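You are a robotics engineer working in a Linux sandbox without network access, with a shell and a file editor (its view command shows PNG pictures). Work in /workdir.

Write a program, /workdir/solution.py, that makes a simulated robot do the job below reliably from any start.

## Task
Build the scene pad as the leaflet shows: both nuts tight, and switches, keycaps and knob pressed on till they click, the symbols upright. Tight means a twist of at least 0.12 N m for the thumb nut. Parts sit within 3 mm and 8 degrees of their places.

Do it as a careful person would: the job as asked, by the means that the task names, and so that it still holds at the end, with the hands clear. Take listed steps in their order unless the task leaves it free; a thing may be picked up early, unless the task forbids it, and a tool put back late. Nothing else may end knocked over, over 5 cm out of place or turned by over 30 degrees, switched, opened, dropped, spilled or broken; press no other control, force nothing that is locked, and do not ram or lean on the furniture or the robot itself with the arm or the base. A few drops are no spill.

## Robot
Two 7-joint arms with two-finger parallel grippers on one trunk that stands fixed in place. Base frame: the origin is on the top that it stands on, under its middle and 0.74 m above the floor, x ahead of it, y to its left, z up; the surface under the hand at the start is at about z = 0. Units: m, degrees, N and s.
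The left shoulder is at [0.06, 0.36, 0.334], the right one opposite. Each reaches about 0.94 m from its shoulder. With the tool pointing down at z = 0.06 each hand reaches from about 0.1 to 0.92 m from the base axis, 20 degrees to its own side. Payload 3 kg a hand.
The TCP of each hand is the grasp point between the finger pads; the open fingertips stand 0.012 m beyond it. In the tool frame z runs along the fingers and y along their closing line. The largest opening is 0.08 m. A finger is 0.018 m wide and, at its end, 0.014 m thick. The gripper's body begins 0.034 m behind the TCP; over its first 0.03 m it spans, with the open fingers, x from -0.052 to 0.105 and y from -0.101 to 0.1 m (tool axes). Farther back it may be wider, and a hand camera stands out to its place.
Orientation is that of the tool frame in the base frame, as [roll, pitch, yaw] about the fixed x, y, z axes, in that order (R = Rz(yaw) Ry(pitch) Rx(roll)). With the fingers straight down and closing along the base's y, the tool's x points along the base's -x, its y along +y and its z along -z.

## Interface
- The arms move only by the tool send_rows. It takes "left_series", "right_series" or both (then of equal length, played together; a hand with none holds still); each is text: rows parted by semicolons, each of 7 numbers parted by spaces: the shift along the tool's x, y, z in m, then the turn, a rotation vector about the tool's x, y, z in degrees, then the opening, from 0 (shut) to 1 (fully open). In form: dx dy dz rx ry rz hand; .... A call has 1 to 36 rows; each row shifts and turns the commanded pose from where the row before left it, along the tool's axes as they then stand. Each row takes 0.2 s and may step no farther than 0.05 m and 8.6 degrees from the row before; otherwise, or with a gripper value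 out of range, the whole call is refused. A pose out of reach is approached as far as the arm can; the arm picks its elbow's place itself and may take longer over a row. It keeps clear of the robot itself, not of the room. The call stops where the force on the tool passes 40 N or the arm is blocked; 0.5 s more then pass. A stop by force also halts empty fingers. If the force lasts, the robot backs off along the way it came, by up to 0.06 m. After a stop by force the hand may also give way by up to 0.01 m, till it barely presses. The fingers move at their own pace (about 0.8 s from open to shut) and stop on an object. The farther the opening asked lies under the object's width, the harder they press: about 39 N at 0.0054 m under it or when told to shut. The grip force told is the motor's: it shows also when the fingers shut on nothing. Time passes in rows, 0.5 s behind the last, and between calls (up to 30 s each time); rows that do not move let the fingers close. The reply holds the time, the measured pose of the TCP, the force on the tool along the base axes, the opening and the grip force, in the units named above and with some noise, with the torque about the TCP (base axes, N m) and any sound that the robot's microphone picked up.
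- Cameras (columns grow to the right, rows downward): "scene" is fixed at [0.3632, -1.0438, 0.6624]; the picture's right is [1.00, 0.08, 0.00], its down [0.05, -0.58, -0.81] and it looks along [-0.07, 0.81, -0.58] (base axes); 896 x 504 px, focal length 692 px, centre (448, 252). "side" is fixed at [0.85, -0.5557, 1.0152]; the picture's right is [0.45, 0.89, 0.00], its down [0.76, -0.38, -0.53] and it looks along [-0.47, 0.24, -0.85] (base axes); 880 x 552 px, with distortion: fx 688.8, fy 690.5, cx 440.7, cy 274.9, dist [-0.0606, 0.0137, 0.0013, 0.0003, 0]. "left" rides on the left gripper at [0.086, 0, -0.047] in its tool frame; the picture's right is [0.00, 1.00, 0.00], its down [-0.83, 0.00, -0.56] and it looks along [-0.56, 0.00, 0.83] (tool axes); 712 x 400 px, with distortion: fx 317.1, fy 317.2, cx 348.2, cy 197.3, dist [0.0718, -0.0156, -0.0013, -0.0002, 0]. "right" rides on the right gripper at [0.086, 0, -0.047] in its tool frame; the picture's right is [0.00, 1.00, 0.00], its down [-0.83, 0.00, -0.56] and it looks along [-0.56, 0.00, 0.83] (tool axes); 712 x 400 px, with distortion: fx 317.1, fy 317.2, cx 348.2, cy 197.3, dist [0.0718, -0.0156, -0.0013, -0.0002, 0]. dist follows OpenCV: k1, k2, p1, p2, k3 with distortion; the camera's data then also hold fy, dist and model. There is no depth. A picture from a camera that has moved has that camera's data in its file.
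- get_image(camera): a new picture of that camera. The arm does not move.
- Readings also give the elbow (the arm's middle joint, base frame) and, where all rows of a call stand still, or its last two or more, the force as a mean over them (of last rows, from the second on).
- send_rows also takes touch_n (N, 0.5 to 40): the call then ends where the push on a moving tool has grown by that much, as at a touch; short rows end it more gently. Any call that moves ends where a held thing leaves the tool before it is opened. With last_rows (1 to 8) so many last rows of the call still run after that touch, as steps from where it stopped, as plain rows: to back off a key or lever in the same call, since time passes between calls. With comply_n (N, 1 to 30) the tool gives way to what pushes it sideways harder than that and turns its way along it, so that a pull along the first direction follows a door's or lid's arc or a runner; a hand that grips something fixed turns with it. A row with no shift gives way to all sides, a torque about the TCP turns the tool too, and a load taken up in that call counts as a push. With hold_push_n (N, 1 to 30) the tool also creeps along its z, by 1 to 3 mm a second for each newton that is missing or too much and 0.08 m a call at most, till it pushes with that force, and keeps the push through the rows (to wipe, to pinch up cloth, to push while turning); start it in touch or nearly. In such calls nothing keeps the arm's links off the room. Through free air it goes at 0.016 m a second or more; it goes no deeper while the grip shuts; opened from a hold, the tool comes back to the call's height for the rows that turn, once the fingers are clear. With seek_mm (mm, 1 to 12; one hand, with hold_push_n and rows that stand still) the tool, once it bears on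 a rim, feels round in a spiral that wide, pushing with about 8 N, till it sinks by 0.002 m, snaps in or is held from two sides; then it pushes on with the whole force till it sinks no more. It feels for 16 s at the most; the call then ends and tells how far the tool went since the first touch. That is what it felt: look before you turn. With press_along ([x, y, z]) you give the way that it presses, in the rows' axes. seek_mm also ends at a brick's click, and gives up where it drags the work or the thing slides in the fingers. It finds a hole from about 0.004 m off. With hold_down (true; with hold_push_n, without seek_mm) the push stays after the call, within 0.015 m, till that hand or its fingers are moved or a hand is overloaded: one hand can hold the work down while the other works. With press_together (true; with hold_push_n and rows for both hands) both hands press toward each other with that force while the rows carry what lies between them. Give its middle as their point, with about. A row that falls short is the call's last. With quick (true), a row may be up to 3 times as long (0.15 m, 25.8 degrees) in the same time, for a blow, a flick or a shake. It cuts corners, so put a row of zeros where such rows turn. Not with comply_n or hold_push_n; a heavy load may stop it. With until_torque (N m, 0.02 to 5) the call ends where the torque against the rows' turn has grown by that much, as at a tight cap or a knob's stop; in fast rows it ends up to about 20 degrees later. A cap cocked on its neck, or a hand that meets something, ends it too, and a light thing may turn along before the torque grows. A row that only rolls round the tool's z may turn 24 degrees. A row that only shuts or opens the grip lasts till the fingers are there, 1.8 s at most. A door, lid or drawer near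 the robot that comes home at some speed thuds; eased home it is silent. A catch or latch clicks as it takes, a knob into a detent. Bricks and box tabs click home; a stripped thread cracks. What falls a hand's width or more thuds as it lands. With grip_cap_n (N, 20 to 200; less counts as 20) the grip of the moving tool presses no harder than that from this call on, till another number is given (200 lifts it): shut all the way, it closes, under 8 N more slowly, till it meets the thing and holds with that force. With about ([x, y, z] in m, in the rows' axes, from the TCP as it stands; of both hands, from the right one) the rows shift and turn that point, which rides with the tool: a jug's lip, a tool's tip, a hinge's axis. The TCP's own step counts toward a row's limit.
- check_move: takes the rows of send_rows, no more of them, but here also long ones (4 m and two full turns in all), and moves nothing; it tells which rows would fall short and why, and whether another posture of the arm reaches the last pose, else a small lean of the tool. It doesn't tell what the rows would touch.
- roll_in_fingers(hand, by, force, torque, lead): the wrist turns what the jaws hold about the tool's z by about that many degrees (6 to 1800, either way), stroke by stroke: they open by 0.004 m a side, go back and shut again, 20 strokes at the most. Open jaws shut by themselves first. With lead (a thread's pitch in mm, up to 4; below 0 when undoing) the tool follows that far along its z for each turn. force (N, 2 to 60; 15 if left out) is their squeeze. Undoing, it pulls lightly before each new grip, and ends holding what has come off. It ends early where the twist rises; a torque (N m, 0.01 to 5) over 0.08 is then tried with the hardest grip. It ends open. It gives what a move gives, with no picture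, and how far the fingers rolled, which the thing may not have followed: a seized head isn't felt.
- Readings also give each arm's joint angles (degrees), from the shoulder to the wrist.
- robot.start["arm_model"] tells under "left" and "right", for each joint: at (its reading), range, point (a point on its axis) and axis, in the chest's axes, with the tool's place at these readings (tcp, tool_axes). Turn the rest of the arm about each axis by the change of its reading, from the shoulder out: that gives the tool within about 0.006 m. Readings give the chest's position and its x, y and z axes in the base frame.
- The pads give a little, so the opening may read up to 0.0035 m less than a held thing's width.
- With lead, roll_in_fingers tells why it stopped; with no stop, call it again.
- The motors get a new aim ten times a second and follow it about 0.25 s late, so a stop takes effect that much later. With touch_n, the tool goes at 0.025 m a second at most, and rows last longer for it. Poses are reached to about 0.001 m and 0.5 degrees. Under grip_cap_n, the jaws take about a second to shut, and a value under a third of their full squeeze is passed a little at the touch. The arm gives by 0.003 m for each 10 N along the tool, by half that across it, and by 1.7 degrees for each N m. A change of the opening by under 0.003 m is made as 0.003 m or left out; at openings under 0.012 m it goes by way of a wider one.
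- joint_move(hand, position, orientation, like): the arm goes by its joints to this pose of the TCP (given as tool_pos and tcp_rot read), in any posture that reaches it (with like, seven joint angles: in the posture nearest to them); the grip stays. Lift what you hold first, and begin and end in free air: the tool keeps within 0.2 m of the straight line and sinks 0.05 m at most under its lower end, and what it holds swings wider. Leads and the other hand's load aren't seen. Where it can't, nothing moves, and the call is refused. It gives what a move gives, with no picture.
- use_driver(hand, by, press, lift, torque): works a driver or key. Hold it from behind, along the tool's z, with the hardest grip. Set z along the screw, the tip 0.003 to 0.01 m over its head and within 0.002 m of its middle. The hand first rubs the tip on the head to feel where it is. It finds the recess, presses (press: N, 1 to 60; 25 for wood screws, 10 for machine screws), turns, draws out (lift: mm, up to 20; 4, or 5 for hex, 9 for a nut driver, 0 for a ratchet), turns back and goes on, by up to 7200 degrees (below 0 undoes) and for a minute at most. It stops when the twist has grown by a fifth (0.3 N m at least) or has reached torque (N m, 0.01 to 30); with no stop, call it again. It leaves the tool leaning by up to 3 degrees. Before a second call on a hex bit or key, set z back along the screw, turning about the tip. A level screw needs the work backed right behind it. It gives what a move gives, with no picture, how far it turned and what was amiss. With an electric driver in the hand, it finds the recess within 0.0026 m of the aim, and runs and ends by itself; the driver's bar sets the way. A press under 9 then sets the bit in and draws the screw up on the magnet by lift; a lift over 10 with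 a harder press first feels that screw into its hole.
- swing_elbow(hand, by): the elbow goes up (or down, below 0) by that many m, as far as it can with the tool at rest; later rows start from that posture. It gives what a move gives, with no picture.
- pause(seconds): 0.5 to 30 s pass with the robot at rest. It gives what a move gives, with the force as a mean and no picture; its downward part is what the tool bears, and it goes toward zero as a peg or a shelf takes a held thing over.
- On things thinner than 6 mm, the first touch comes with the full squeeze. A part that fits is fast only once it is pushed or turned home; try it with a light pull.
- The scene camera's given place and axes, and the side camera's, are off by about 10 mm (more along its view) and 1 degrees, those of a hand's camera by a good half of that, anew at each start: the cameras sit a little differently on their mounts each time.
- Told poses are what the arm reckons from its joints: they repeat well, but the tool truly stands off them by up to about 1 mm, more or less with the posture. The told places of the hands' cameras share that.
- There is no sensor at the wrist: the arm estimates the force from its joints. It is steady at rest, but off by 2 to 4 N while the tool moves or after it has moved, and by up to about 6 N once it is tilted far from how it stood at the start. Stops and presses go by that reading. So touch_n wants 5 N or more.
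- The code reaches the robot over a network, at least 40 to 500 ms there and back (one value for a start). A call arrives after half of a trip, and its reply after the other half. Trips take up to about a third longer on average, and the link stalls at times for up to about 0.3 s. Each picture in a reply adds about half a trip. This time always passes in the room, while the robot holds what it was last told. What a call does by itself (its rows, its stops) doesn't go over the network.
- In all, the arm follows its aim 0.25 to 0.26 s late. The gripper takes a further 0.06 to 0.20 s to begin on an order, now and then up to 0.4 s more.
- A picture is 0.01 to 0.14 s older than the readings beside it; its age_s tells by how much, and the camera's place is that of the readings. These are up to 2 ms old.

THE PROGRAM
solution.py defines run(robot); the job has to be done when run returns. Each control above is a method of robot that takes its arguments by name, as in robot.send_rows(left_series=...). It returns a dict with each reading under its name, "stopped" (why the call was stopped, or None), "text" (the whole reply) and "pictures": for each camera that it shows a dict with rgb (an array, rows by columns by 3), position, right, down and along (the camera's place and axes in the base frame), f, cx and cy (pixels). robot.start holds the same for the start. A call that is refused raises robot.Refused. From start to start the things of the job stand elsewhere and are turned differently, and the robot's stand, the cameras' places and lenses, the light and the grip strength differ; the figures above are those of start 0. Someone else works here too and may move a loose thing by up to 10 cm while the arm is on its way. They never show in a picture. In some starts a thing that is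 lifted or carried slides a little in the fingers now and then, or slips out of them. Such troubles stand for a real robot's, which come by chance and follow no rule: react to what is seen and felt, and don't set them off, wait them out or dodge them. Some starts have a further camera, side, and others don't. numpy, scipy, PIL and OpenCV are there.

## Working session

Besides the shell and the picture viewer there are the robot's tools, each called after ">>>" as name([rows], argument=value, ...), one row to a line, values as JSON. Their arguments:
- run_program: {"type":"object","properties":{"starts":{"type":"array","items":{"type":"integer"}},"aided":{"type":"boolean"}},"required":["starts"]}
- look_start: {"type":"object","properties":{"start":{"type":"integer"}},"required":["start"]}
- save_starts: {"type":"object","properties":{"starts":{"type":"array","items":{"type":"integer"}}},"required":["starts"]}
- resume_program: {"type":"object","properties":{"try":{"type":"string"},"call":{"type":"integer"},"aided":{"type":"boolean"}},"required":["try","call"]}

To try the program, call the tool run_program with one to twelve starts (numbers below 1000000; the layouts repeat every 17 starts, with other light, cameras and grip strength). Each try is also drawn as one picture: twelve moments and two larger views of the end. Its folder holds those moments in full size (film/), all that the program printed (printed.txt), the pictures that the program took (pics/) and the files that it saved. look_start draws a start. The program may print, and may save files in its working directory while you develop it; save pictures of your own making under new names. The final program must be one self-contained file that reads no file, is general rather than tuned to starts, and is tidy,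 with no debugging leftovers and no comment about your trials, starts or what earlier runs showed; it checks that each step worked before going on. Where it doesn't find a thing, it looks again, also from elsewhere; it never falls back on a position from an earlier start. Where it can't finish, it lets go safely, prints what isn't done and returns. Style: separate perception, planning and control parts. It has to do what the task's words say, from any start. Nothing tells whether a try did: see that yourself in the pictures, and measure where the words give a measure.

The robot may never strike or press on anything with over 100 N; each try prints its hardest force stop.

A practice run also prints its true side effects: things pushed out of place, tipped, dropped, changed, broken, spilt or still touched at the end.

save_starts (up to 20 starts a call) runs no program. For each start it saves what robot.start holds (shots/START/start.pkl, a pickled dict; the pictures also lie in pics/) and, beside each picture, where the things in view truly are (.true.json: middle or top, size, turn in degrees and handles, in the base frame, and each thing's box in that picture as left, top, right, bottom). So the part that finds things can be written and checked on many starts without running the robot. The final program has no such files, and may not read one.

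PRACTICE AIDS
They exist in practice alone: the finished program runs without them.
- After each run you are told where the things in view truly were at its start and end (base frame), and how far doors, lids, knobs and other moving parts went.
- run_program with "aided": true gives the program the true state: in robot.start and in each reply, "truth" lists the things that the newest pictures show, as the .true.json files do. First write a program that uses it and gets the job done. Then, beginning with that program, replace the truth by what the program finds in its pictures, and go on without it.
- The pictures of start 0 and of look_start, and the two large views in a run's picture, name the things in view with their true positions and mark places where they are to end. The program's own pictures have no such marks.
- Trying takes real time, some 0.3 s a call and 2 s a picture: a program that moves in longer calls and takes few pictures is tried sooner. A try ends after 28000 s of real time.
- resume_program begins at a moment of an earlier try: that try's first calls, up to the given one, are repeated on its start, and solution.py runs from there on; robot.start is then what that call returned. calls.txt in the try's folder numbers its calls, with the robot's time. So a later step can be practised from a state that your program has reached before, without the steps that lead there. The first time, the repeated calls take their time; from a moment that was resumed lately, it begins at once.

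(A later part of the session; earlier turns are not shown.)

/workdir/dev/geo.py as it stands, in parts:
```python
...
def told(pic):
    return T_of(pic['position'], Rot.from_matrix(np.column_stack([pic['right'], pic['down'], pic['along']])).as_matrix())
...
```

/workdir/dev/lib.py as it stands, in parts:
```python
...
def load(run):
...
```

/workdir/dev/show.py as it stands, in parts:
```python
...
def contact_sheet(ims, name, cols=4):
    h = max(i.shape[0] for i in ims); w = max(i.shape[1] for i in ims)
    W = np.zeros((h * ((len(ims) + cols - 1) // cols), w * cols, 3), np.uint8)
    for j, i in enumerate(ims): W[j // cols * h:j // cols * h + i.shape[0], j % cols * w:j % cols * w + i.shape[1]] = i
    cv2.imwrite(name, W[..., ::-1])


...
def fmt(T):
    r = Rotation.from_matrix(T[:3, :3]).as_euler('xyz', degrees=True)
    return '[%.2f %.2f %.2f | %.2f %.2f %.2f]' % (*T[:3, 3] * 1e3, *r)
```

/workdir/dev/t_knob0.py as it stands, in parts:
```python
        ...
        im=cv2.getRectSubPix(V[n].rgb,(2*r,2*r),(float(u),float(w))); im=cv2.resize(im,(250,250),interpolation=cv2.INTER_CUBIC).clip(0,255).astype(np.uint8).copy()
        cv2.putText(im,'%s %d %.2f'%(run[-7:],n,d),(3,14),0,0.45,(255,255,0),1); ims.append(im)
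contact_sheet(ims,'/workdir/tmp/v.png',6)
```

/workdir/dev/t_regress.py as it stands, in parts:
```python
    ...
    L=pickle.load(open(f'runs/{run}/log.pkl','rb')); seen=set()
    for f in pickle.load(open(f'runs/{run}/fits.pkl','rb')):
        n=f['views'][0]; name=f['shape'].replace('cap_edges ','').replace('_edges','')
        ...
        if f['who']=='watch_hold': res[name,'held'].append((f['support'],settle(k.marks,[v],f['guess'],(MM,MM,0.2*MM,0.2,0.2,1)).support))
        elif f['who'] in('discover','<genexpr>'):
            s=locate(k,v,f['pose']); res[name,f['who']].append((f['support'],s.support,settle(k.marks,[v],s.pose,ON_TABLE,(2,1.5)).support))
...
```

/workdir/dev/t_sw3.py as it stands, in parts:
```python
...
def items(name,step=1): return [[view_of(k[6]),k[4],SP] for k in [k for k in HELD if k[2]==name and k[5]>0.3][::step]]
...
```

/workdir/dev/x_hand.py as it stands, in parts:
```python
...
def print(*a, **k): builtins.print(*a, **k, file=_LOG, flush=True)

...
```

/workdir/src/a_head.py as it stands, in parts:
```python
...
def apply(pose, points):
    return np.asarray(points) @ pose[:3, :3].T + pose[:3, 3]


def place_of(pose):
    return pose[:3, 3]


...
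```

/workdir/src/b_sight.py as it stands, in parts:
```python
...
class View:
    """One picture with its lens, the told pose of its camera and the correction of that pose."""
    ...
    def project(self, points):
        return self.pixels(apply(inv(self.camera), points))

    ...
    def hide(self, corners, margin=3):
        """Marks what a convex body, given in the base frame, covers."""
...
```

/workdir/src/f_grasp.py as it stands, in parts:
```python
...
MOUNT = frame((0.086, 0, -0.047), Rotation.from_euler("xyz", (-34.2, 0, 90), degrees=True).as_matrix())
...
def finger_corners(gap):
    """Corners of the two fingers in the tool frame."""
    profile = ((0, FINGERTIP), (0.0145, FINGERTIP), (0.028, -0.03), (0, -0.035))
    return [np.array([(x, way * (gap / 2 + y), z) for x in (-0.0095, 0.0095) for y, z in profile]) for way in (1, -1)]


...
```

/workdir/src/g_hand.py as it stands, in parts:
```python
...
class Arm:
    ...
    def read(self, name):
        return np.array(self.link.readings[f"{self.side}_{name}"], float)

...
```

```bash
cd /workdir; cat src/c_spot.py src/c_watch.py; cat dev/x_log.py dev/q1.py dev/t_plan.py dev/lib.py dev/sl.sh dev/ed.py
```

```text
# ------------------------------------------------------------------------------------------------------
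# Finding things without knowing where they are
# ------------------------------------------------------------------------------------------------------

def ramp(values, low, high):
    return np.clip((values - low) / (high - low), 0, 1).astype(np.float32)


def colour_maps(view):
    light, red, yellow = np.moveaxis(view.tints, -1, 0)
    brightest = cv2.dilate(light, np.ones((9, 9)))
    busy = cv2.blur(brightest - cv2.erode(light, np.ones((9, 9))), (15, 15))
    return {"orange": ramp(red, 0.2, 0.45) * ramp(yellow, 0.3, 0.6),
            "green": ramp(-red, 0.1, 0.3),
            "dark": ramp(-light, 0.25, 0.55) * ramp(np.abs(red), 0.35, 0.2),
            "print": ramp(cv2.blur(brightest, (15, 15)), 0.02, 0.15) * ramp(busy, 0.2, 0.45)}


def patch(length, width, x=0.0, y=0.0, z=0.0, rim=None):
    """Points that fill a level rectangle, or only its rim; in mm."""
    points = np.stack(np.meshgrid(np.linspace(-0.5, 0.5, 41) * length, np.linspace(-0.5, 0.5, 21) * width, 0), -1)
    points = points.reshape(-1, 3)
    if rim:
        points = points[(np.abs(points[:, :2]) >= np.array([length, width]) / 2 - rim).any(1)]
    return (points + [x, y, z]) * MM


def sheet_stencil(colour, height):
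    return [(colour, 1, patch(152, 52, z=height)), (colour, -1, patch(184, 80, z=height, rim=5))]


# Stencils: the colour to look for, whether it speaks for or against the thing, and where.
BASE_STENCIL = [("dark", 1, patch(170, 70, y=1, z=8, rim=6)), ("orange", 0.4, patch(150, 1, y=-34.4, z=8)),
                ("dark", -1, patch(198, 98, z=8, rim=4)), ("orange", -2, patch(150, 50, y=5, z=12))]
LEAFLET_STENCIL = (
    [("print", 0.25, patch(400, 20, y=share * LEAFLET_LEAN / MM, z=share * LEAFLET_HEIGHT / MM))
     for share in (0.1, 0.35, 0.6, 0.85)]
    + [("print", -0.4, patch(400, 20, y=-40))]
    + [("print", -0.2, patch(20, 20, x, 0.35 * LEAFLET_LEAN / MM, 0.35 * LEAFLET_HEIGHT / MM)) for x in (-245, 245)])


def ground(middle, half, cell):
    """A square grid of points on the table."""
    steps = np.arange(-half, half, cell)
    return np.stack(np.meshgrid(steps + middle[0], steps + middle[1], 0), -1)[:, :, 0]


def best_match(views, stencil, middle, half, cell, yaws):
    """The level pose within the square at which the stencil suits the views best, and its score (about 1)."""
    grid, maps = ground(middle, half, cell), [colour_maps(view) for view in views]
    layers = []
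    for colour, _, points in stencil:
        spots = grid + [0, 0, points[0, 2]]
        seen = sum(view.plan(np.ones(view.hidden.shape, np.float32), spots) for view in views)
        layers.append(sum(view.plan(own[colour], spots) for view, own in zip(views, maps)) / np.maximum(seen, 1))
    reach = int(max(norm(points[:, :2], axis=1).max() for _, _, points in stencil) / cell) + 1
    winner, best_score = None, -np.inf
    for yaw in yaws:
        score = 0
        for layer, (_, weight, points) in zip(layers, stencil):
            kernel = np.zeros((2 * reach + 1,) * 2, np.float32)
            columns, rows = np.round(apply(turn("z", yaw), points)[:, :2] / cell).astype(int).T + reach
            np.add.at(kernel, (rows, columns), weight / len(points))
            score = score + cv2.filter2D(layer, -1, kernel, borderType=cv2.BORDER_CONSTANT)
        if score.max() > best_score:
            winner, best_score = level(*grid[np.unravel_index(score.argmax(), score.shape)], yaw), score.max()
    return winner, best_score


def stripe_redness(views, base):
    stripe = apply(base, patch(150, 5, y=-34.4, z=8.7))[None]
    return max(view.plan(view.tints[..., 1], stripe).mean() for view in views)


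def find_leaflet_and_base(views):
    """Their poses from views of the whole table; None for one that isn't seen."""
    leaflet, score = best_match(views, LEAFLET_STENCIL, (0.3, 0), 0.7, 0.012, range(0, 360, 5))
    if score < 0.6:
        return None, None
    leaflet = settle(leaflet_edges, views, leaflet, (0.02, 0.02, 0.2 * MM, 0.01, 0.01, 4), (14, 10, 7, 5, 4)).pose
    views, sightings = [view.without(leaflet_corners(leaflet)) for view in views], []
    for view in views:
        rough, _ = best_match([view], BASE_STENCIL, (0.25, 0), 0.5, 4 * MM, range(0, 360, 5))
        sightings += [settle(base_edges, [view], rough @ turn("z", yaw), (0.01, 0.01, 0.2 * MM, 0.01, 0.01, 4), (4, 3, 2, 1.5))
                      for yaw in (0, 180)]
    base = max(sightings, key=lambda sighting: sighting.support * sighting.count)
    front = max((base.pose, base.pose @ turn("z", 180)), key=partial(stripe_redness, views))
    return leaflet, front if base.support > 0.5 and stripe_redness(views, front) > 0.15 else None


def camera_fix_and_base(views, guess):
    """The correction of the camera's told pose, and the base's pose, on which all the views agree; or None."""
    fit = adjust(base_edges, views, lambda view, x: inv(view.told @ twist(x[:6])) @ guess @ twist(x[6:]),
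                 [6 * MM] * 3 + [0.6] * 3 + [0.01, 0.01, MM, 0.1, 0.1, 3], (30, 25, 20, 15, 10, 8, 5, 3, 2, 2))
    if len(views) >= 4 and fit.support > 0.6:
        return twist(fit.values[:6]), guess @ twist(fit.values[6:])


Blob = namedtuple("Blob", "place name distance")
HUES = {"minus": -56, "plus": -113, "play": 164, "record": 30, "pause": 80}


def name_by_colour(tints):
    """What a small thing seems to be, from the tints of a patch that covers it."""
    light, red, _ = np.sort(tints, 0).T
    _, *colour = tints[np.argsort(-norm(tints[:, 1:], axis=1))[:40]].mean(0)
    hue, depth = np.degrees(np.arctan2(colour[1], colour[0])), norm(colour)
    darkest, lightest = light[:30].mean(), light[-15:].mean()
    if depth > 0.38:
        name = min(HUES, key=lambda name: abs(wrap(HUES[name] - hue)))
        return "nut" if name == "pause" and (hue < 77 or depth < 0.88) else name
    if red[-6:].mean() > 0.17:
        return "switch"
    if darkest < -0.72 and lightest > 0.08:
        return "stop"
    return "knob" if depth < 0.15 and darkest < -0.15 and lightest > 0.05 else None


def blobs(view):
    """The small things that stand alone on the table in this view."""
    eye, cell = place_of(view.camera), 2 * MM
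    grid = ground(eye, min(1.6 * eye[2], 0.4), cell) + [0, 0, 8 * MM]
    tints = view.plan(cv2.GaussianBlur(view.tints, (0, 0), max(0.5, 0.4 * cell * view.lens[0, 0] / eye[2])), grid)
    shown = view.plan(np.ones(view.hidden.shape, np.uint8), grid)
    table = cv2.medianBlur(np.clip(128 + 100 * tints, 0, 255).astype(np.uint8), 31) / np.float32(100) - 1.275
    tints = (tints - table) * shown[..., None]
    energy = cv2.GaussianBlur(norm(tints * np.float32([0.6, 1, 0.7]), axis=2), (0, 0), 1.0)
    lumps = cv2.GaussianBlur(np.minimum(energy, 0.35), (0, 0), 2.8)
    peaks = (lumps == cv2.dilate(lumps, np.ones((11, 11)))) & (lumps > 0.1) & (norm(table[..., 1:], axis=2) < 0.15)
    peaks &= cv2.erode(shown, np.ones((13, 13)), borderValue=0) > 0
    spokes = np.arange(5, 15)[:, None, None] * circle(2, count=24)[:, :2] / MM
    found = []
    for row, column in zip(*np.nonzero(peaks)):
        alone = view.sample(spokes + [column, row], energy).min(0).max() < 0.75 * min(lumps[row, column], 0.2)
        name = name_by_colour(tints[row - 6:row + 7, column - 6:column + 7].reshape(-1, 3))
        if alone and name:
            found.append(Blob(grid[row, column] * [1, 1, 0], name, norm(grid[row, column] - eye)))
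    return found


def sweep(shape, view, guess, reach, yaws):
    """Poses within the level reach of the guess at which the shape lies best on edges: one for each yaw, best first."""
    offsets = ground((0, 0), reach, MM).reshape(-1, 3)
    middle = place_of(guess) + [0, 0, 8 * MM]
    slides = (view.project(middle + offsets) - view.project(middle))[:, None]
    smooth = cv2.GaussianBlur(view.rgb, (0, 0), 0.8)
    found = []
    for yaw in yaws:
        pose = guess @ turn("z", yaw)
        edges = shape(place_of(inv(pose) @ view.camera))
        shown, pixels, normals = in_picture(view, moved(inv(view.camera) @ pose, edges))
        if shown.any():
            steps = np.subtract(*(view.sample(pixels + slides + way * normals, smooth) for way in (-1.5, 1.5)))
            scores = np.tanh(contrast(steps, edges.hue[shown]) / 25).mean(1)
            found.append((scores.max(), frame(offsets[scores.argmax()]) @ pose))
    return [pose for _, pose in sorted(found, key=lambda item: -item[0])] or [guess]


def locate(kind, view, guess, reach=5 * MM, yaws=(-8, 0, 8)):
    """The pose of a part that the view shows within a few millimetres and degrees of the guess."""
    if kind.name in SHEET_COLOURS:
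        return settle(kind.edges, [view], guess, (6 * MM, 6 * MM, 5 * MM, 4, 4, 4), (16, 12, 8, 5, 3, 2, 1.5))
    starts = sweep(kind.edges, view, level(*place_of(guess)[:2], 0, yaw_of(guess)), reach, yaws)[:3]
    sighting = best(settle(kind.edges, [view], start, ON_TABLE, (3, 2, 1.5)) for start in starts)
    marks = settle(kind.marks, [view], sighting.pose, ON_TABLE, (2, 1.5))
    return sighting._replace(support=min(sighting.support, marks.support))


def discover(kind, view, rough):
    """The pose of a part whose place is roughly known, but not how it is turned."""
    if kind.name not in SHEET_COLOURS:
        return locate(kind, view, rough, 15 * MM, np.arange(0, 360 / kind.turns, 10))
    starts = [raised(rough, height) @ turn("z", yaw) for yaw in (0, 180) for height in (0, 0.016)]
    return locate(kind, view, best(locate(kind, view, start) for start in starts).pose)


PAD_BOX = np.array([176, 76, 16]) * MM
LOOK_ALIKES = {"nut": ["pause"], "pause": ["nut"], "knob": ["stop"], "stop": ["knob"], "switch": ["record"],
               "record": ["switch"]}


class Bench:
    """What is known about the table: the pad, the leaflet, the loose parts and the ground not yet searched."""

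    def __init__(self, leaflet, pad):
        self.leaflet, self.pad = leaflet, pad
        self.mounted = []
        self.sheets = {"board": None, "plate": None}        # those that lie loose, with their poses once seen
        self.rest = None                                    # where the plate lay on its rails
        self.blobs = []
        self.suspect = None                                 # where something went missing
        self.search_anew()

    def search_anew(self):
        cells = ground((0, 0), 0.52, 0.04).reshape(-1, 3)
        cells = apply(self.pad, cells[(np.abs(cells[:, 1]) < 0.34) & (np.abs(cells[:, :2]) > (0.12, 0.07)).any(1)])
        x, y, _ = apply(inv(self.leaflet), cells).T
        self.unseen = cells[(np.abs(x) > LEAFLET_WIDTH / 2 + 0.03) | (y < -0.03)] * [1, 1, 0]

    def note(self, view):
        """Replaces what was known by what the view shows, as far as it shows it well."""
        eye = place_of(view.camera)
        self.note_sheets(view)
        view = view.without(box_corners(self.pad, PAD_BOX), box_corners(self.pad, (0.155, 0.05, 0.04)))
        for pose in self.sheets.values():
            if pose is not None:
                view.hide(box_corners(pose, (*SHEET, PLATE_THICK), 2 * MM))

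        def shown(places):
            around = np.reshape(places, (-1, 1, 3)) + square(36, z=8)
            near = (np.abs(around - eye)[..., :2] < min(1.5 * eye[2], 0.33)).all((1, 2))
            return near & view.plan(np.ones(view.hidden.shape, np.uint8), around).all(1)

        fresh = blobs(view)
        kept = []
        for old in self.blobs:
            twins = [k for k, new in enumerate(fresh) if norm(new.place - old.place) < 0.018]
            if twins and fresh[twins[0]].distance > 1.3 * old.distance:
                fresh[twins[0]] = old
            elif not twins and not shown(old.place)[0]:
                kept.append(old)
        self.blobs = kept + fresh
        if len(self.unseen):
            self.unseen = self.unseen[~shown(self.unseen)]

    def note_sheets(self, view):
        eye = place_of(view.camera)
        for name in self.sheets:
            if eye[2] > 0.2:
                stencil = sheet_stencil(SHEET_COLOURS[name], 10)
                pose, score = best_match([view], stencil, eye, min(1.6 * eye[2], 0.7), 5 * MM, range(0, 180, 6))
                if score > 0.75:
                    self.sheets[name] = raised(pose, 8 * MM)

    def leads(self, kind):
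        """Rough poses at which such a part may lie, the likeliest first."""
        if kind.name in SHEET_COLOURS:
            return [pose for pose in [self.sheets.get(kind.name)] if pose is not None]
        nearest_first = sorted(self.blobs, key=lambda blob: norm(blob.place - place_of(self.pad)))
        return [frame(blob.place) for name in [kind.name] + LOOK_ALIKES.get(kind.name, [])
                for blob in nearest_first if blob.name == name]

    def next_to_search(self):
        """The unseen place nearest to the suspect one, or else to the pad; it then counts as searched."""
        middle = place_of(self.pad) if self.suspect is None else self.suspect
        place = self.unseen[norm(self.unseen - middle, axis=1).argmin()]
        self.unseen = self.unseen[norm(self.unseen - place, axis=1) > 0.06]
        return place

    def taken(self, kind, pose):
        self.blobs = [blob for blob in self.blobs if apart(frame(blob.place), pose) > 0.015]
        self.sheets.pop(kind.name, None)
        self.suspect = None
        if kind is PLATE and self.rest is None and pose[2, 3] > 8 * MM:
            self.rest = pose

    def laid_down(self, kind, pose):
        if kind.name in SHEET_COLOURS:
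            self.sheets[kind.name] = pose
        else:
            self.blobs.append(Blob(place_of(pose) * [1, 1, 0], kind.name, 0.2))

    def dropped(self, kind, place):
        """A part fell near this place: the search starts there."""
        if kind.name in SHEET_COLOURS:
            self.sheets[kind.name] = None
        self.search_anew()
        self.suspect = place * [1, 1, 0]

    def clutter(self, but=None):
        """Balls that stand for what lies on the table, without the part at the given pose."""
        balls = [(*blob.place[:2], 0.006, 0.0125) for blob in self.blobs
                 if but is None or norm(blob.place[:2] - but[:2, 3]) > 0.015]
        balls += [(*apply(self.pad, (*pin, 0.031)), 0.006) for pin in STUDS + [SHAFT] * bool(self.mounted)]
        balls += [(*apply(self.pad @ seat.pose, (0, 0, seat.kind.size[2] - 0.007)), 0.0105) for seat in self.mounted[2:]]
        slabs = [(self.pad, PAD_BOX, 0.003)] + [(self.pad, SHEET, PLATE_Z - 0.01)] * (len(self.mounted) >= 2)
        slabs += [(pose, SHEET, 0.0) for pose in self.sheets.values()
                  if pose is not None and (but is None or apart(pose, but) > 0.03)]
        for pose, size, height in slabs:
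            places = np.meshgrid(*(np.linspace(-0.5, 0.5, count) * (side - 0.018) for side, count in zip(size, (12, 4))))
            balls += [(*apply(pose, (x, y, height)), 0.01) for x, y in zip(*map(np.ravel, places))]
        if self.rest is not None:
            balls += [(*apply(self.rest, (x, y, -0.006)), 0.007) for x in (-0.045, 0.045)
                      for y in np.arange(-0.135, 0.04, 0.01)]
        return np.array(balls)

    @property
    def top(self):
        """The edges and the stencil of the pad as far as it is built."""
        if len(self.mounted) >= 2:
            return partial(built_edges, self.mounted), sheet_stencil("orange", PLATE_Z / MM)
        if self.mounted:
            return covered_base_edges, sheet_stencil("green", DECK_Z / MM)
        return base_edges, BASE_STENCIL

    def track_pad(self, views, wide=False):
        """Measures the pad anew, since it slides easily. Tells whether it was found."""
        edges, stencil = self.top
        guess = level(*place_of(self.pad), yaw_of(self.pad))
        if wide:
            yaws = yaw_of(guess) + np.arange(-60, 61, 4)
            guess = best_match(views, stencil, place_of(guess), 0.25, 3 * MM, yaws)[0]
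        for reaches, needed in (((5, 3, 2, 1.5), 0.7), ((20, 15, 10, 7, 5, 3, 2, 1.5), 0.5)):
            sighting = settle(edges, views, guess, (4 * MM, 4 * MM, 1.5 * MM, 0.3, 0.3, 3), reaches)
            if sighting.support > needed and sighting.count > 24:
                self.pad = sighting.pose
                return True
        return False

import pickle, builtins, time
np.set_printoptions(precision=3, suppress=True, linewidth=170)
_LOG = open('log.txt', 'w'); PICS = []
def note(*a): builtins.print(*a, file=_LOG, flush=True)
_call = Link.call
Link.count = 0
def _logged(self, name, **k):
    t = self.readings['time_s']
    try: r = _call(self, name, **k)
    except self.robot.Refused as e:
        note('   REFUSED', name, str(e)[:100], np.round(k.get('like', []))); raise
    Link.count += 1
    if name == 'get_image':
        self.last = r; return r
    side = k.get('hand') or ('left' if 'left_series' in k else 'right')
    lines = [l for l in r['text'].split('\n') if not l.startswith(('left_', 'right_', 'time_s', 'chest', 'head', 'stops so', 'right joints allow', 'left joints allow'))]
    opts = {a: b for a, b in k.items() if a not in ('hand', 'position', 'orientation', 'like', 'left_series', 'right_series')}
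    what = 'joint' if name == 'joint_move' else '%d rows' % (k[side + '_series'].count(';') + 1) if name == 'send_rows' else name
    extra = ' dq %s' % np.round(np.array(r[side + '_joint angles']) - k['like']).astype(int).tolist() if 'like' in k else ''
    note('   #%d %.1f %s %s %s' % (Link.count, r['time_s'], side[0], what, opts or ''), np.round(np.array(r[side + '_tool_pos']) * 1e3, 1).tolist(), r[side + '_tcp_rot'], 'q', np.round(r[side + '_joint angles']).astype(int).tolist(), extra, 'F', r[side + '_force'], 'Mz %.2f gap %.1f' % (r[side + '_moment'][2], r[side + '_finger_gap'] * 1e3), ' / '.join(l[:230] for l in lines).replace("; the commanded pose now lies on the row's line, as far along as the tool got", ''))
    return r
Link.call = _logged
_look = Arm.look
def _looked(self):
    v = _look(self); r = self.link.last
    pic = dict(r['pictures'][self.side]); pic['rgb'] = cv2.imencode('.png', pic['rgb'])[1]
    PICS.append(dict(n=Link.count, side=self.side, pic=pic, fix=self.camera_fix, gap=self.gap, readings={k: x for k, x in self.link.readings.items() if k not in ('pictures', 'text', 'truth')}, truth=r.get('truth')))
    v.number = len(PICS) - 1
    note('   #%d picture %d' % (Link.count, v.number))
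    return v
Arm.look = _looked
def save(): pickle.dump(PICS, open('log.pkl', 'wb'))

_depth = [0]
def _short(x):
    if isinstance(x, np.ndarray) and x.shape == (4, 4): return fmt(x)
    if isinstance(x, Sighting): return '%s %.2f/%d' % (fmt(x.pose), x.support, x.count)
    if isinstance(x, Kind): return x.name
    if isinstance(x, Seat): return x.label
    if isinstance(x, Arm): return x.side
    if isinstance(x, Plan): return 'Plan(%.0f %s %s)' % (x.cost, x.arm.side[0], fmt(x.grip))
    if isinstance(x, View): return 'view%d' % getattr(x, 'number', -1)
    if isinstance(x, (list, tuple)): return '(' + ', '.join(_short(y) for y in x[:3]) + (' ..%d' % len(x) if len(x) > 3 else '') + ')'
    if isinstance(x, float): return '%.4f' % x
    if callable(x): return getattr(x, '__name__', None) or x.func.__name__ + ' ' + ' '.join(a for a in x.args if isinstance(a, str))
    return str(x)[:60].replace('\n', '')
def _wrap(owner, name, before=True, after=True):
    f = getattr(owner, name)
    def g(self, *a, **k):
        if before: note('>', name, _short(a), k or '')
        t = time.process_time()
        try: r = f(self, *a, **k)
        except Setback as e:
            if before and not hasattr(e, 'told'): e.told = 1; note('! SETBACK in', name, e)
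            raise
        if after and (r is not None or not before): note('<', name, _short(r), '%.1fs' % (time.process_time() - t))
        return r
    setattr(owner, name, g)
for _n in 'get_bearings calibrate feel_deck examine find take set_down put_aside insert screw_tight press_top fasten retake left_in_seat find_pad mount recover turn_over inspect'.split():
    if hasattr(Job, _n): _wrap(Job, _n)
for _n in 'to_seat aside out_of_corner outlook'.split(): _wrap(Planner, _n, False)
for _n in 'touch press screw'.split(): _wrap(Arm, _n, False)
_wrap(Bench, 'next_to_search', False)
FITS = []; _settle = settle; _quiet = [0]
def settle(shape, views, guess, *a, **k):
    s = _settle(shape, views, guess, *a, **k)
    if not _quiet[0]:
        import sys
        who = sys._getframe(1).f_code.co_name
        FITS.append(dict(who=who, shape=_short(shape), views=[getattr(v, 'number', -1) for v in views], guess=guess, pose=s.pose, support=s.support))
        note('  fit', who, _short(shape), [getattr(v, 'number', -1) for v in views], _short(s), 'moved', fmt(inv(guess) @ s.pose), *(['in hand', fmt(inv(views[0].tool) @ s.pose)] if 'hold' in who else []))
    return s
_discover = discover
def discover(kind, view, rough):
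    _quiet[0] = 1; s = _discover(kind, view, rough); _quiet[0] = 0
    FITS.append(dict(who='discover', shape=kind.name + '_edges', views=[view.number], guess=rough, pose=s.pose, support=s.support))
    note('  discover', kind.name, view.number, _short(s), 'from', fmt(rough)); return s
_cfb = camera_fix_and_base
def camera_fix_and_base(views, guess):
    r = _cfb(views, guess); note('  camera', _short(r)); return r
_run = run
def save(): pickle.dump(PICS, open('log.pkl', 'wb')); pickle.dump(FITS, open('fits.pkl', 'wb'))
def run(robot):
    try: _run(robot)
    except Exception:
        import traceback; note(traceback.format_exc()); builtins.print(traceback.format_exc()[-600:])
    finally: save()
_insert = Job.insert
def _inserted(self, seat, goal):
    _insert(self, seat, goal)
    arm = self.arm; view = self.picture(arm); pad = self.bench.pad
    self.bench.track_pad([view])
    note('  ENTERED', seat.label, arm.side, view.number, 'over %.2f' % (self.over_home(seat) * 1e3), 'table %.2f' % (arm.table_z * 1e3), 'seat-held in tool', np.round(1e3 * (place_of(inv(view.tool) @ self.bench.pad @ goal) - place_of(arm.held)), 2), 'pad z %.2f' % (self.bench.pad[2, 3] * 1e3))
    self.bench.pad = pad
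Job.insert = _inserted

def _build(self):
    self.get_bearings()
    for arm in self.room.arms:
        self.persist(self.calibrate, arm, tries=3)
    for seat in SEATS:
        if seat.label in ('board','plate','record switch','minus switch','record cap','minus cap','knob'):
            try: self.persist(self.mount, seat, tries=3)
            except Setback:
                if seat.label in ('board','plate'): raise
Job.build = _build
exec(open('/workdir/dev/t_reach.py').read().split("if __name__=='__main__':\n  for")[0])
def kind_of(name):
    w=name.split()
    return {'thumb':NUT,'key':SWITCH,'volume':KNOB}.get(w[0]) or CAPS.get(w[0])
for s in map(int,sys.argv[1:]):
    room,arms,B=room_of(s); L=R[{3:2,7:2,5:4,14:2,16:0}.get(s,s)][0]
    bench=Bench(L,B); pl=Planner(room,bench); bench.sheets={}
    T=[t for t in truth(s) if t['size'][0]<0.03]
    bench.blobs=[Blob(np.array([*t['centre'][:2],0]),kind_of(t['name']).name,0.2) for t in T]
    out=[]; t0=time.time(); side={'left':0,'right':0}
    order={k.kind.name:i for i,k in reversed(list(enumerate(SEATS)))}
    for t in sorted(T,key=lambda t:(order[kind_of(t['name']).name],norm(np.array(t['centre'][:2])-B[:2,3]))):
        k=kind_of(t['name']); P=level(*t['centre'][:2],0,t['yaw']); seat=SEATS[order[k.name]]
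        plans=pl.to_seat(arms,P,seat)
        if not plans or plans[0].cost>EASY:
            p2=pl.out_of_corner(arms,k,P)
            g=p2[0].grip if p2 else None
            out.append('%s(%d,%d) %s->%s'%(k.name,*P[:2,3]*1e3,'%.0f'%plans[0].cost if plans else '-', '%.0f %s t%.0f k%.0f o%.0f'%(p2[0].cost,p2[0].arm.side[0],np.degrees(np.arcsin(g[2,0])),wrap(yaw_of(g),90),1e3*norm(tips_of(g)[:2])) if p2 else 'NONE'))
        else: side[plans[0].arm.side]+=1
        bench.taken(k,P)
    print(s,len(T),side,'; '.join(out),'%.0fs'%(time.time()-t0),flush=True)
"""exec's the source modules into one namespace for offline work"""
import glob, pickle, sys, time
for _f in sorted(glob.glob('/workdir/src/*.py')) + ['/workdir/dev/show.py']:
    exec(compile(open(_f).read(), _f, 'exec'))
np.set_printoptions(precision=3, suppress=True, linewidth=170)
def load(run):
    out = []
    for l in pickle.load(open(f'/workdir/runs/{run}/log.pkl', 'rb')):
        pic = dict(l['pic'])
        if pic['rgb'].ndim < 3: pic['rgb'] = cv2.imdecode(pic['rgb'], 1)
        v = View(pic, l['fix']); v.tool = v.told @ inv(MOUNT); v.info = l; v.side = l.get('side') or l.get('hand')
        for finger in finger_corners(l['gap']): v.hide(apply(v.tool, finger))
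        if 'readings' in l:
            class A: pass
            v.arms = []
            for s in SIDES:
                a = A(); a.side = s; a.chain = Chain(s, RANGES); a.q = np.array(l['readings'][s + '_joint angles']); v.arms.append(a)
        out.append(v)
    return out
RANGES = [[-164, 164], [-99, 99], [-164, 164], [6, 174], [-164, 164], [-33, 179], [-209, 119]]
#!/bin/bash
# sl.sh RUN [width]: the log without joint angles and plain orientations
bash /workdir/dev/cl.sh $1 400 | sed -E 's/ q \[[^]]*\]//; s/ Mz -?[0-9.]+//; s/\{.touch_n.: ([0-9.]+)\}/touch\1/; s/ \((left|right) hand\): the force on the tool passed its limit/ LIMIT/; s/\(the readings are.*//; s/ moved \[[^]]*\] in hand/ in hand/' | cut -c1-${2:-170}
def sub(p,*pairs):
    p='/workdir/src/'+p; s=open(p).read()
    for a,b in zip(pairs[::2],pairs[1::2]):
        assert s.count(a)==1,(p,a,s.count(a)); s=s.replace(a,b)
    open(p,'w').write(s)
def between(p,a,b,new):
    p='/workdir/src/'+p; s=open(p).read(); assert s.count(a)==1,(p,a,s.count(a)); i=s.index(a); j=s.index(b,i+1) if b else len(s)
    open(p,'w').write(s[:i]+new+s[j:])
```

```bash
cd /workdir; cat dev/t_reach.py dev/t_keep3.py dev/y5.py dev/t_knob3.py dev/show.py dev/truth.py
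```

```text
exec(open('/workdir/dev/lib.py').read())
exec(open('/workdir/dev/truth.py').read().split('if __name__')[0])
R=pickle.load(open('/workdir/dev/rooms.pkl','rb'))
class A:
    def __init__(s,side,q): s.side=side; s.chain=Chain(side,RANGES); s.q=np.array(q,float)
def room_of(s):
    st=pickle.load(open(f'/workdir/shots/{s}/start.pkl','rb'))
    arms=[A(x,st[x+'_joint angles']) for x in SIDES]; room=Room(arms)
    for a in arms: a.q=PERCH.copy()
    L,B=R[{3:2,7:2,5:4,14:2,16:0}.get(s,s)]
    room.furnish(L,B[:3,1]); return room,arms,B
if __name__=='__main__':
  for s in range(17):
    room,arms,B=room_of(s); out=[]
    for t in truth(s):
        if t['size'][0]>0.03: continue
        P=level(*t['centre'][:2],0,t['yaw'])
        if min(norm(P[:2,3]-c) for c in ((0.06,.36),(0.06,-.36)))>0.26 and norm(P[:2,3])>0.2: continue
        def n(tilt,yaws,side=0):
            c=0
            for y in yaws:
                G=P@level(0,0,0.004,y)@DOWN@turn('y',tilt)@turn('x',side)@shift(z=-FINGERTIP)
                c+=any(np.isfinite(room.posture(a,[raised(G,0.06),G])[1]) for a in arms)
            return c
        k=n(0,range(0,360,90))
        if k<2: out.append('%s(%d,%d) up %d/4'%(t['name'].split()[0],*P[:2,3]*1e3,k)+(' any %d/12'%n(0,range(15,360,30))+' tilts %s'%[n(tl,range(15,360,30)) for tl in (-40,-25,-12,12,25,40)] if k==0 else ''))
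    print(s,'; '.join(out),flush=True)
exec(open('/workdir/dev/lib.py').read())
from collections import Counter
from scipy.optimize import least_squares
P=[p for f in sorted(glob.glob('/workdir/runs/03[37]_*/probe.pkl')) for p in pickle.load(open(f,'rb')) if p['a'][3]<0.0215]
G=[p for p in P if p['why'] and 'body' in p['why'] and p['row']>3]
print(len(P),Counter((p['why'] and p['why'][:30],p['row'] is not None and p['row']<=3) for p in P))
def own(p): return (p['side']=='left')==(p['way']==1)
def local(p):
    b=np.radians(p['a'][0]); return shift(-0.06+0.003*np.cos(b),-0.36*p['way']+0.003*np.sin(b))@p['tool']
TG=np.array([local(p) for p in G])
def model(x):
    x=x*1e-3
    return np.array(beads((x[0],0,x[1]),(x[0],0,x[2]),x[3],4)+[(x[4],0,x[5],x[6])]+beads((x[7],0,x[8]),(x[9],0,x[10]),x[11],2)
      +beads((x[12],-x[13],0),(x[14],-x[15],0),x[16],6)+beads((x[12],x[13],0),(x[14],x[15],0),x[16],6))
x0=np.array([0,10,85,68, 0,110,60, -50,50,-90,45,66, 0,65,-135,50,20.])
sg=np.array([3,10,15,5, 5,15,8, 10,10,5,5,5, 10,10,5,5,5.])
def gaps(T,foot):
    hand=HAND_BALLS
    M=hand[:,:3]@T[:,:3,:3].transpose(0,2,1)+T[:,None,:3,3]
    return ball_gaps(np.concatenate([M,np.broadcast_to(hand[:,3:],M.shape[:2]+(1,))],2),foot)*1e3
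def res(z): return np.r_[gaps(TG,model(z))-35,2*(z-x0)/sg]
r=least_squares(res,x0,loss='soft_l1',f_scale=0.7,x_scale=sg,max_nfev=60)
print(r.x.round(1))
def table(e):
  for o in (0,1):
    for lo,hi in ((-36,-30),(-30,-21),(-21,-12),(-12,0),(0,10),(10,32),(32,46),(46,52.5),(52.5,60)):
        row=[]
        for b0,b1 in ((0,30),(30,55),(55,75),(75,95),(95,140)):
            m=np.array([own(p)==o and lo<=p['a'][1]<hi and b0<=abs(p['a'][0])<b1 for p in G])
            row.append('%3d: %5.1f %5.1f %5.1f'%(m.sum(),*np.percentile(e[m],[10,50,90])) if m.any() else ' '*22)
        print(o,lo,hi,' | '.join(row))
table(res(r.x)[:len(G)])
for lo,hi in ((-36,-31),(48,52.5),(52.5,55),(55,60)):
    print(lo,hi,[np.round(np.percentile([p['r']*1e3+3 for p in G if lo<=p['a'][1]<hi and d0<=abs(p['a'][2])<d1] or [0],[10,50,90])) for d0,d1 in ((0,15),(15,30),(30,40),(40,60))])

def _run(robot):
    import re
    job = Job(robot); job.get_bearings(); room = job.room; room.clutter = None; out = []
    dice = np.random.default_rng(int(abs(robot.start['left_tool_pos'][0]) * 1e4))
    t0 = time.time()
    for arm in room.arms:
      groups = 0
      for _ in range(200):
        way = dice.choice([-1, 1]); c = np.array((0.06, 0.36 * way)); foot = FOOT_BALLS * (1, -way, 1, 1)
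        b = dice.uniform(-115, 115); t = dice.choice([-33, -33, -28, 43, 50, 55, 55])
        def at(r, b, t, d=0, h=0, roll=0):
            u = np.array([np.cos(np.radians(b)), np.sin(np.radians(b))])
            T = level(*(c + r * u), 0, b + (0 if t > 10 else 180) + d) @ turn('x', roll) @ turn('y', t) @ TIPS_TO_TOOL
            return raised(T, 0.0007 - lowest_tip(T) + h)
        def limit(*a):
            for r in np.arange(0.24, 0.09, -0.001):
                T = at(r, *a); body = np.c_[apply(T, HAND_BALLS[:, :3]), HAND_BALLS[:, 3]][None]
                if ball_gaps(body, foot)[0] < BERTH: return r
            return r
        d0 = dice.uniform(-45, 45); T = at(limit(b, t, d0, 0.008) + 0.008, b, t, d0, 0.008); room.clutter = None; q, cost = room.posture(arm, hovering(None, T), T)
        if q is None: continue
        try: job.go(arm, q)
        except Setback as e: note('  SETBACK', arm.side, b, e); continue
        for k in range(5):
            if k == 0 and groups == 0: arm.grip(0.03)
            a = (b + dice.uniform(-8, 8), np.clip(t + dice.uniform(-2, 2), -35, 57), d0 + dice.uniform(-10, 10), dice.choice([0.001, 0.018]) + (0.003 if t > 52 else 0), 0)
            r0 = limit(*a) + 0.012
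            poses = [arm.aim, hovering(None, at(r0, *a))] + [at(r0 - 0.001 * k, *a) for k in range(34)]
            rows = "; ".join(" ".join(f"{v:.6f}" for v in (*untwist(inv(p) @ n), arm.opening / FULL_OPENING)) for p, n in zip(poses, poses[1:]))
            reply = robot.check_move(**{arm.side + '_series': rows}); text = reply['text']
            if not out: note(list(reply), text)
            m = re.search(r'\(row (\d+): ([^;]*)', text)
            r = r0 - 0.001 * (int(m[1]) - 2.5) if m else r0 - 0.033
            out.append(dict(side=arm.side, way=way, a=a, r=r, model=r0 - 0.0115, tool=at(r, *a), q=arm.q, why=m and m[2], row=m and int(m[1]), gap=arm.opening, text=text))
            note('LIM', arm.side, way, np.round(a, 3), arm.opening, '%.1f model %.1f' % (r * 1e3, r0 * 1e3 - 11.5), m and (m[1], m[2]), '%.0f' % (time.time() - t0))
        groups += 1
        pickle.dump(out, open('probe.pkl', 'wb'))
        if groups == 22: break
    job.park()
exec(open('/workdir/dev/t_fit.py').read())
def make(th,eye):
    top=circle(th[0],z=th[1],count=30)
    side=silhouette(circle(th[2]),circle(th[2],z=th[1]),DARK,2,eye)
    rim=outline(top,LIGHT,2); far=(rim.at[:,:2]*unit(eye[:2])).sum(1)<-3*MM
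    if True: rim.hue[far]=SHINY
    return join(rim,pick(side,side.at[:,2]<(th[1]-0.5)*MM))
import os
if not os.path.exists('tmp/knobs.pkl'):
    keep=[]
    for run,c in (('031_start0',(0.2755,-0.4945)),('031_start8',(0.202,0.104))):
        V=load(run); c=np.r_[c,0]; cand=[]
        for n,v in enumerate(V):
            p=v.project(c+[0,0,0.008]); loc=apply(inv(v.camera),c)
            if loc[2]>0.03 and v.shows(p,25) and norm(loc)<0.26 and n>10: cand.append((norm(loc),n))
        keep+=[(run,n,d,c,V[n].info) for d,n in sorted(cand)[:18]]; del V
    pickle.dump(keep,open('tmp/knobs.pkl','wb'))
for close in (0,):
  items=[]
  for run,n,d,c,l in pickle.load(open('tmp/knobs.pkl','rb')):
    pic=dict(l['pic']); pic['rgb']=cv2.imdecode(pic['rgb'],1)
    if close: pic['rgb']=cv2.morphologyEx(pic['rgb'],cv2.MORPH_CLOSE,cv2.getStructuringElement(cv2.MORPH_ELLIPSE,(close,close)))
    v=View(pic,l['fix'])
    k=KNOB._replace(edges=partial(make,[19.15,15.3,20]))
    s=discover(k,v,frame(c)); print(n,l['side'][0],np.round(place_of(s.pose)*1e3,1),round(s.support,2),end=' | ')
    items.append([v,s.pose])
  print()
  th=refit(make,[19.15,15.3,20],items)
show_items(partial(make,th),items)


def overlay(v, pose, shape, scale=4, pad=15, box=None):
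    T = inv(v.camera) @ pose
    e = moved(T, shape(place_of(inv(T))))
    shown, uv, n = in_picture(v, e)
    h, w = v.rgb.shape[:2]
    if not len(uv): return v.rgb.astype(np.uint8)
    a = np.clip(uv.min(0) - pad, 0, [w - 2, h - 2]).astype(int); b = np.clip(uv.max(0) + pad, 2, [w, h]).astype(int)
    if box: a, b = np.array(box[:2]), np.array(box[2:])
    im = cv2.resize(v.rgb[a[1]:b[1], a[0]:b[0]], None, fx=scale, fy=scale, interpolation=cv2.INTER_CUBIC).clip(0, 255).astype(np.uint8)
    off, g = trace(v, uv, n, e.hue[shown], 1.5)
    for p, o, s in zip((uv - a + 0.5) * scale - 0.5, off, g):
        cv2.circle(im, tuple(np.round(p).astype(int)), 1, (0, 255, 255) if s > FAINT and abs(o) < 0.6 else (255, 0, 255), -1)
    return im


def contact_sheet(ims, name, cols=4):
    h = max(i.shape[0] for i in ims); w = max(i.shape[1] for i in ims)
    W = np.zeros((h * ((len(ims) + cols - 1) // cols), w * cols, 3), np.uint8)
    for j, i in enumerate(ims): W[j // cols * h:j // cols * h + i.shape[0], j % cols * w:j % cols * w + i.shape[1]] = i
    cv2.imwrite(name, W[..., ::-1])


def rectified(v, T, x0, x1, y0, y1, res, step):
    X, Y = np.meshgrid(np.arange(x0, x1, res), np.arange(y1, y0, -res))
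    im = v.sample(v.project(apply(T, np.stack([X, Y, 0 * X], -1)))).astype(np.uint8)
    if step:
        o = im.copy()
        for x in np.arange(np.ceil(x0 / step) * step, x1, step):
            u = int(round((x - x0) / res)); cv2.line(o, (u, 0), (u, im.shape[0]), (0, 255, 255), 1); cv2.putText(im, '%d' % round(x * 1e3), (u + 1, 10), 0, 0.33, (255, 255, 0))
        for y in np.arange(np.ceil(y0 / step) * step, y1, step):
            u = int(round((y1 - y) / res)); cv2.line(o, (0, u), (im.shape[1], u), (0, 255, 255), 1); cv2.putText(im, '%d' % round(y * 1e3), (1, u - 1), 0, 0.33, (255, 255, 0))
        im = cv2.addWeighted(im, 0.75, o, 0.25, 0)
    return im


def fmt(T):
    r = Rotation.from_matrix(T[:3, :3]).as_euler('xyz', degrees=True)
    return '[%.2f %.2f %.2f | %.2f %.2f %.2f]' % (*T[:3, 3] * 1e3, *r)
import json,glob,numpy as np
def truth(s):
    out=[]
    for f in sorted(glob.glob(f'/workdir/shots/{s}/pics/*.true.json')):
        for t in json.load(open(f))['things']:
            if not any(o['name']==t['name'] and np.allclose(o['centre'],t['centre'],atol=0.003) for o in out): out.append(t)
    return out
if __name__=='__main__':
    for s in range(17):
        T=truth(s)
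        print(s,' | '.join('%s %.3f %.3f z%.0f %d t%d'%(t['name'].split()[-1],*t['centre'][:2],t['centre'][2]*1e3,t['yaw'],t['tilt']) for t in T if t['name'] in('scene pad base','scene pad board','switch plate','leaflet','parts rest')), len(T))
```

```bash
cd /workdir; cat dev/t_fit.py; cat > dev/t_knob4.py <<'E'
exec(open('/workdir/dev/lib.py').read())
import os
if not os.path.exists('tmp/knobs2.pkl'):
    keep=[]
    for run in sorted(glob.glob('/workdir/runs/03[12]_*')):
        if not os.path.exists(run+'/fits.pkl'): continue
        F=pickle.load(open(run+'/fits.pkl','rb')); L=pickle.load(open(run+'/log.pkl','rb'))
        seen={}
        for f in F:
            if 'knob' in f['shape'] and f['who'] in('discover','locate','<genexpr>') and f['pose'][2,3]<0.004 and len(f['views'])==1:
                n=f['views'][0]
                if n not in seen or f['support']>seen[n]['support']: seen[n]=f
        for n,f in seen.items(): keep.append((os.path.basename(run),n,f['pose'],f['support'],f['who'],L[n]))
    pickle.dump(keep,open('tmp/knobs2.pkl','wb'))
K=pickle.load(open('tmp/knobs2.pkl','rb'))
def view_of(l):
    pic=dict(l['pic']); pic['rgb']=cv2.imdecode(pic['rgb'],1); v=View(pic,l['fix']); v.tool=v.told@inv(MOUNT)
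    for finger in finger_corners(l['gap']): v.hide(apply(v.tool, finger))
    return v
if __name__=='__main__':
  ims=[]
  for run,n,P,s,who,l in K:
    v=view_of(l); print(run,n,fmt(P),'%.2f'%s,who)
    c=v.project(place_of(P)+[0,0,0.008]); r=int(0.022*317/norm(place_of(v.camera)-place_of(P))); r=max(r,20)
    x,y=np.clip(c.astype(int),r,[712-r,400-r])
    im=cv2.resize(v.rgb[y-r:y+r,x-r:x+r],(220,220),interpolation=cv2.INTER_CUBIC).clip(0,255).astype(np.uint8)
    cv2.putText(im,'%s %d %.2f'%(run[9:],n,s),(2,12),0,0.45,(255,255,0)); ims.append(im)
  contact_sheet(ims,'tmp/v.png',7)
E
python dev/t_knob4.py
```

```text
exec(open('/workdir/dev/lib.py').read())
def refit(make, theta, items, steps=0.1, rounds=4, spreads=(1*MM,1*MM,0.5*MM,0.1,0.1,2)):
    """items: [view, pose, spreads]; joint least squares by alternation with pose elimination"""
    theta=np.array(theta,float)
    for reach in (3,2.5,2,1.5,1.5)[:rounds+1]:
        A=np.zeros((len(theta),)*2); b=np.zeros(len(theta)); sup=[]
        for it in items:
            v,pose=it[:2]; sp=np.array(it[2] if len(it)>2 else spreads)
            s=settle(partial(make,theta),[v],pose,sp,(reach,reach)); sup.append(s.support); T=inv(v.camera)@s.pose; eye=place_of(inv(T))
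            e=make(theta,eye); shown,px,n=in_picture(v,moved(T,e)); off,st=trace(v,px,n,e.hue[shown],reach); ok=st>FAINT
            J=[]
            for k in range(len(theta)):
                e2=make(theta+1e-4*np.eye(len(theta))[k],eye)
                J.append(((v.pixels(apply(T,e2.at[shown]))-px)*n).sum(1)/1e-4 if len(e2.at)==len(e.at) else 0*off)
            P=[((v.pixels(apply(T@twist(1e-4*sp*np.eye(6)[k]),e.at[shown]))-px)*n).sum(1)/1e-4 for k in range(6)]
            w=np.sqrt(4/(1+(off/(0.3*reach))**2))*ok
            J=np.array(J).T*w[:,None]; P=np.array(P).T*w[:,None]; r=off*w
            K=np.eye(len(r))-P@np.linalg.solve(P.T@P+np.eye(6),P.T)
            A+=J.T@K@J; b+=J.T@K@r; it[3:]=[s] if len(it)>2 else []
            if len(it)==2: it+= [sp,s]
        theta+=np.linalg.solve(A+np.eye(len(theta))*4,b)
        print(theta.round(2),'support %.2f'%np.mean(sup),np.round(sup,2))
    print('sd',np.sqrt(np.diag(np.linalg.inv(A+np.eye(len(theta))*0.01))).round(2))
    return theta
def show_items(shape,items,name='/workdir/tmp/a.png',cols=6,scale=3):
    ims=[]
    for it in items:
        v,pose=it[0],it[-1].pose
        c=v.project(place_of(pose)+[0,0,0.008]).astype(int); r=44
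        ims.append(overlay(v,pose,shape,scale,box=(max(c[0]-r,0),max(c[1]-r,0),c[0]+r,min(c[1]+r,400))))
    contact_sheet(ims,name,cols)
031_start0 170 [278.42 -498.19 0.02 | -0.00 0.00 9.99] 0.20 discover
031_start0 171 [275.88 -493.88 -0.02 | -0.00 -0.00 20.04] 0.23 discover
031_start0 189 [277.10 -493.66 0.03 | -0.00 0.00 1.13] 0.27 discover
031_start0 232 [278.58 -499.42 0.07 | -0.00 0.00 19.85] 0.27 discover
031_start0 234 [276.80 -494.93 -0.07 | -0.00 0.00 -0.32] 0.23 discover
031_start0 277 [278.46 -498.30 -0.05 | 0.00 -0.00 10.05] 0.27 discover
031_start0 279 [276.37 -492.92 -0.01 | -0.00 0.00 -0.24] 0.27 discover
032_start0 75 [272.28 -502.39 0.13 | -0.01 0.00 20.37] 0.44 discover
032_start0 76 [270.75 -502.25 -0.38 | 0.00 0.00 12.19] 0.72 <genexpr>
032_start0 77 [270.73 -502.21 -0.12 | -0.01 -0.00 10.67] 0.44 locate
032_start0 80 [363.24 -130.10 0.35 | 0.00 -0.00 9.19] 0.45 discover
032_start0 81 [363.19 -131.87 0.19 | -0.00 -0.00 18.67] 0.64 <genexpr>
032_start0 82 [363.14 -131.59 0.73 | -0.02 -0.02 9.46] 0.47 <genexpr>
032_start16 63 [417.37 -532.06 0.40 | -0.00 -0.01 7.57] 0.44 discover
032_start16 64 [416.16 -531.39 0.20 | 0.02 -0.01 16.62] 0.33 locate
032_start16 65 [418.06 -533.43 0.11 | 0.01 -0.01 24.18] 0.23 locate
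032_start16 67 [417.13 -532.32 0.22 | -0.01 -0.01 20.26] 0.50 discover
032_start16 68 [416.91 -532.35 0.73 | -0.00 -0.01 17.65] 0.50 locate
032_start16 69 [416.17 -531.59 0.69 | 0.00 0.00 19.86] 0.24 <genexpr>
032_start16 71 [417.00 -532.50 0.39 | -0.01 -0.01 -1.83] 0.44 discover
032_start16 72 [416.59 -533.08 0.32 | -0.01 -0.00 -1.64] 0.47 <genexpr>
032_start16 73 [417.05 -532.93 0.19 | 0.00 0.01 4.15] 0.41 <genexpr>
032_start16 76 [380.19 -190.14 -0.06 | -0.00 -0.01 9.12] 0.34 discover
032_start16 77 [379.97 -191.87 0.01 | 0.01 -0.00 2.03] 0.58 <genexpr>
032_start16 78 [379.29 -192.91 -0.18 | 0.01 -0.01 -5.92] 0.44 <genexpr>
032_start4 74 [367.22 -377.93 0.06 | 0.00 -0.00 10.11] 0.34 discover
032_start4 75 [366.56 -377.71 -0.27 | 0.00 0.00 10.41] 0.20 <genexpr>
032_start4 77 [366.98 -377.78 -0.04 | 0.00 0.00 10.32] 0.23 discover
032_start4 80 [77.08 -134.81 -0.02 | 0.00 0.00 10.32] 0.21 discover
032_start4 95 [368.39 -379.82 0.01 | 0.01 -0.01 0.28] 0.23 discover
032_start4 99 [78.62 -133.44 0.18 | 0.01 -0.00 11.21] 0.35 discover
032_start4 100 [79.28 -132.93 0.12 | -0.00 -0.01 19.28] 0.47 <genexpr>
032_start4 101 [78.27 -131.85 0.46 | 0.02 0.00 20.86] 0.36 locate
```

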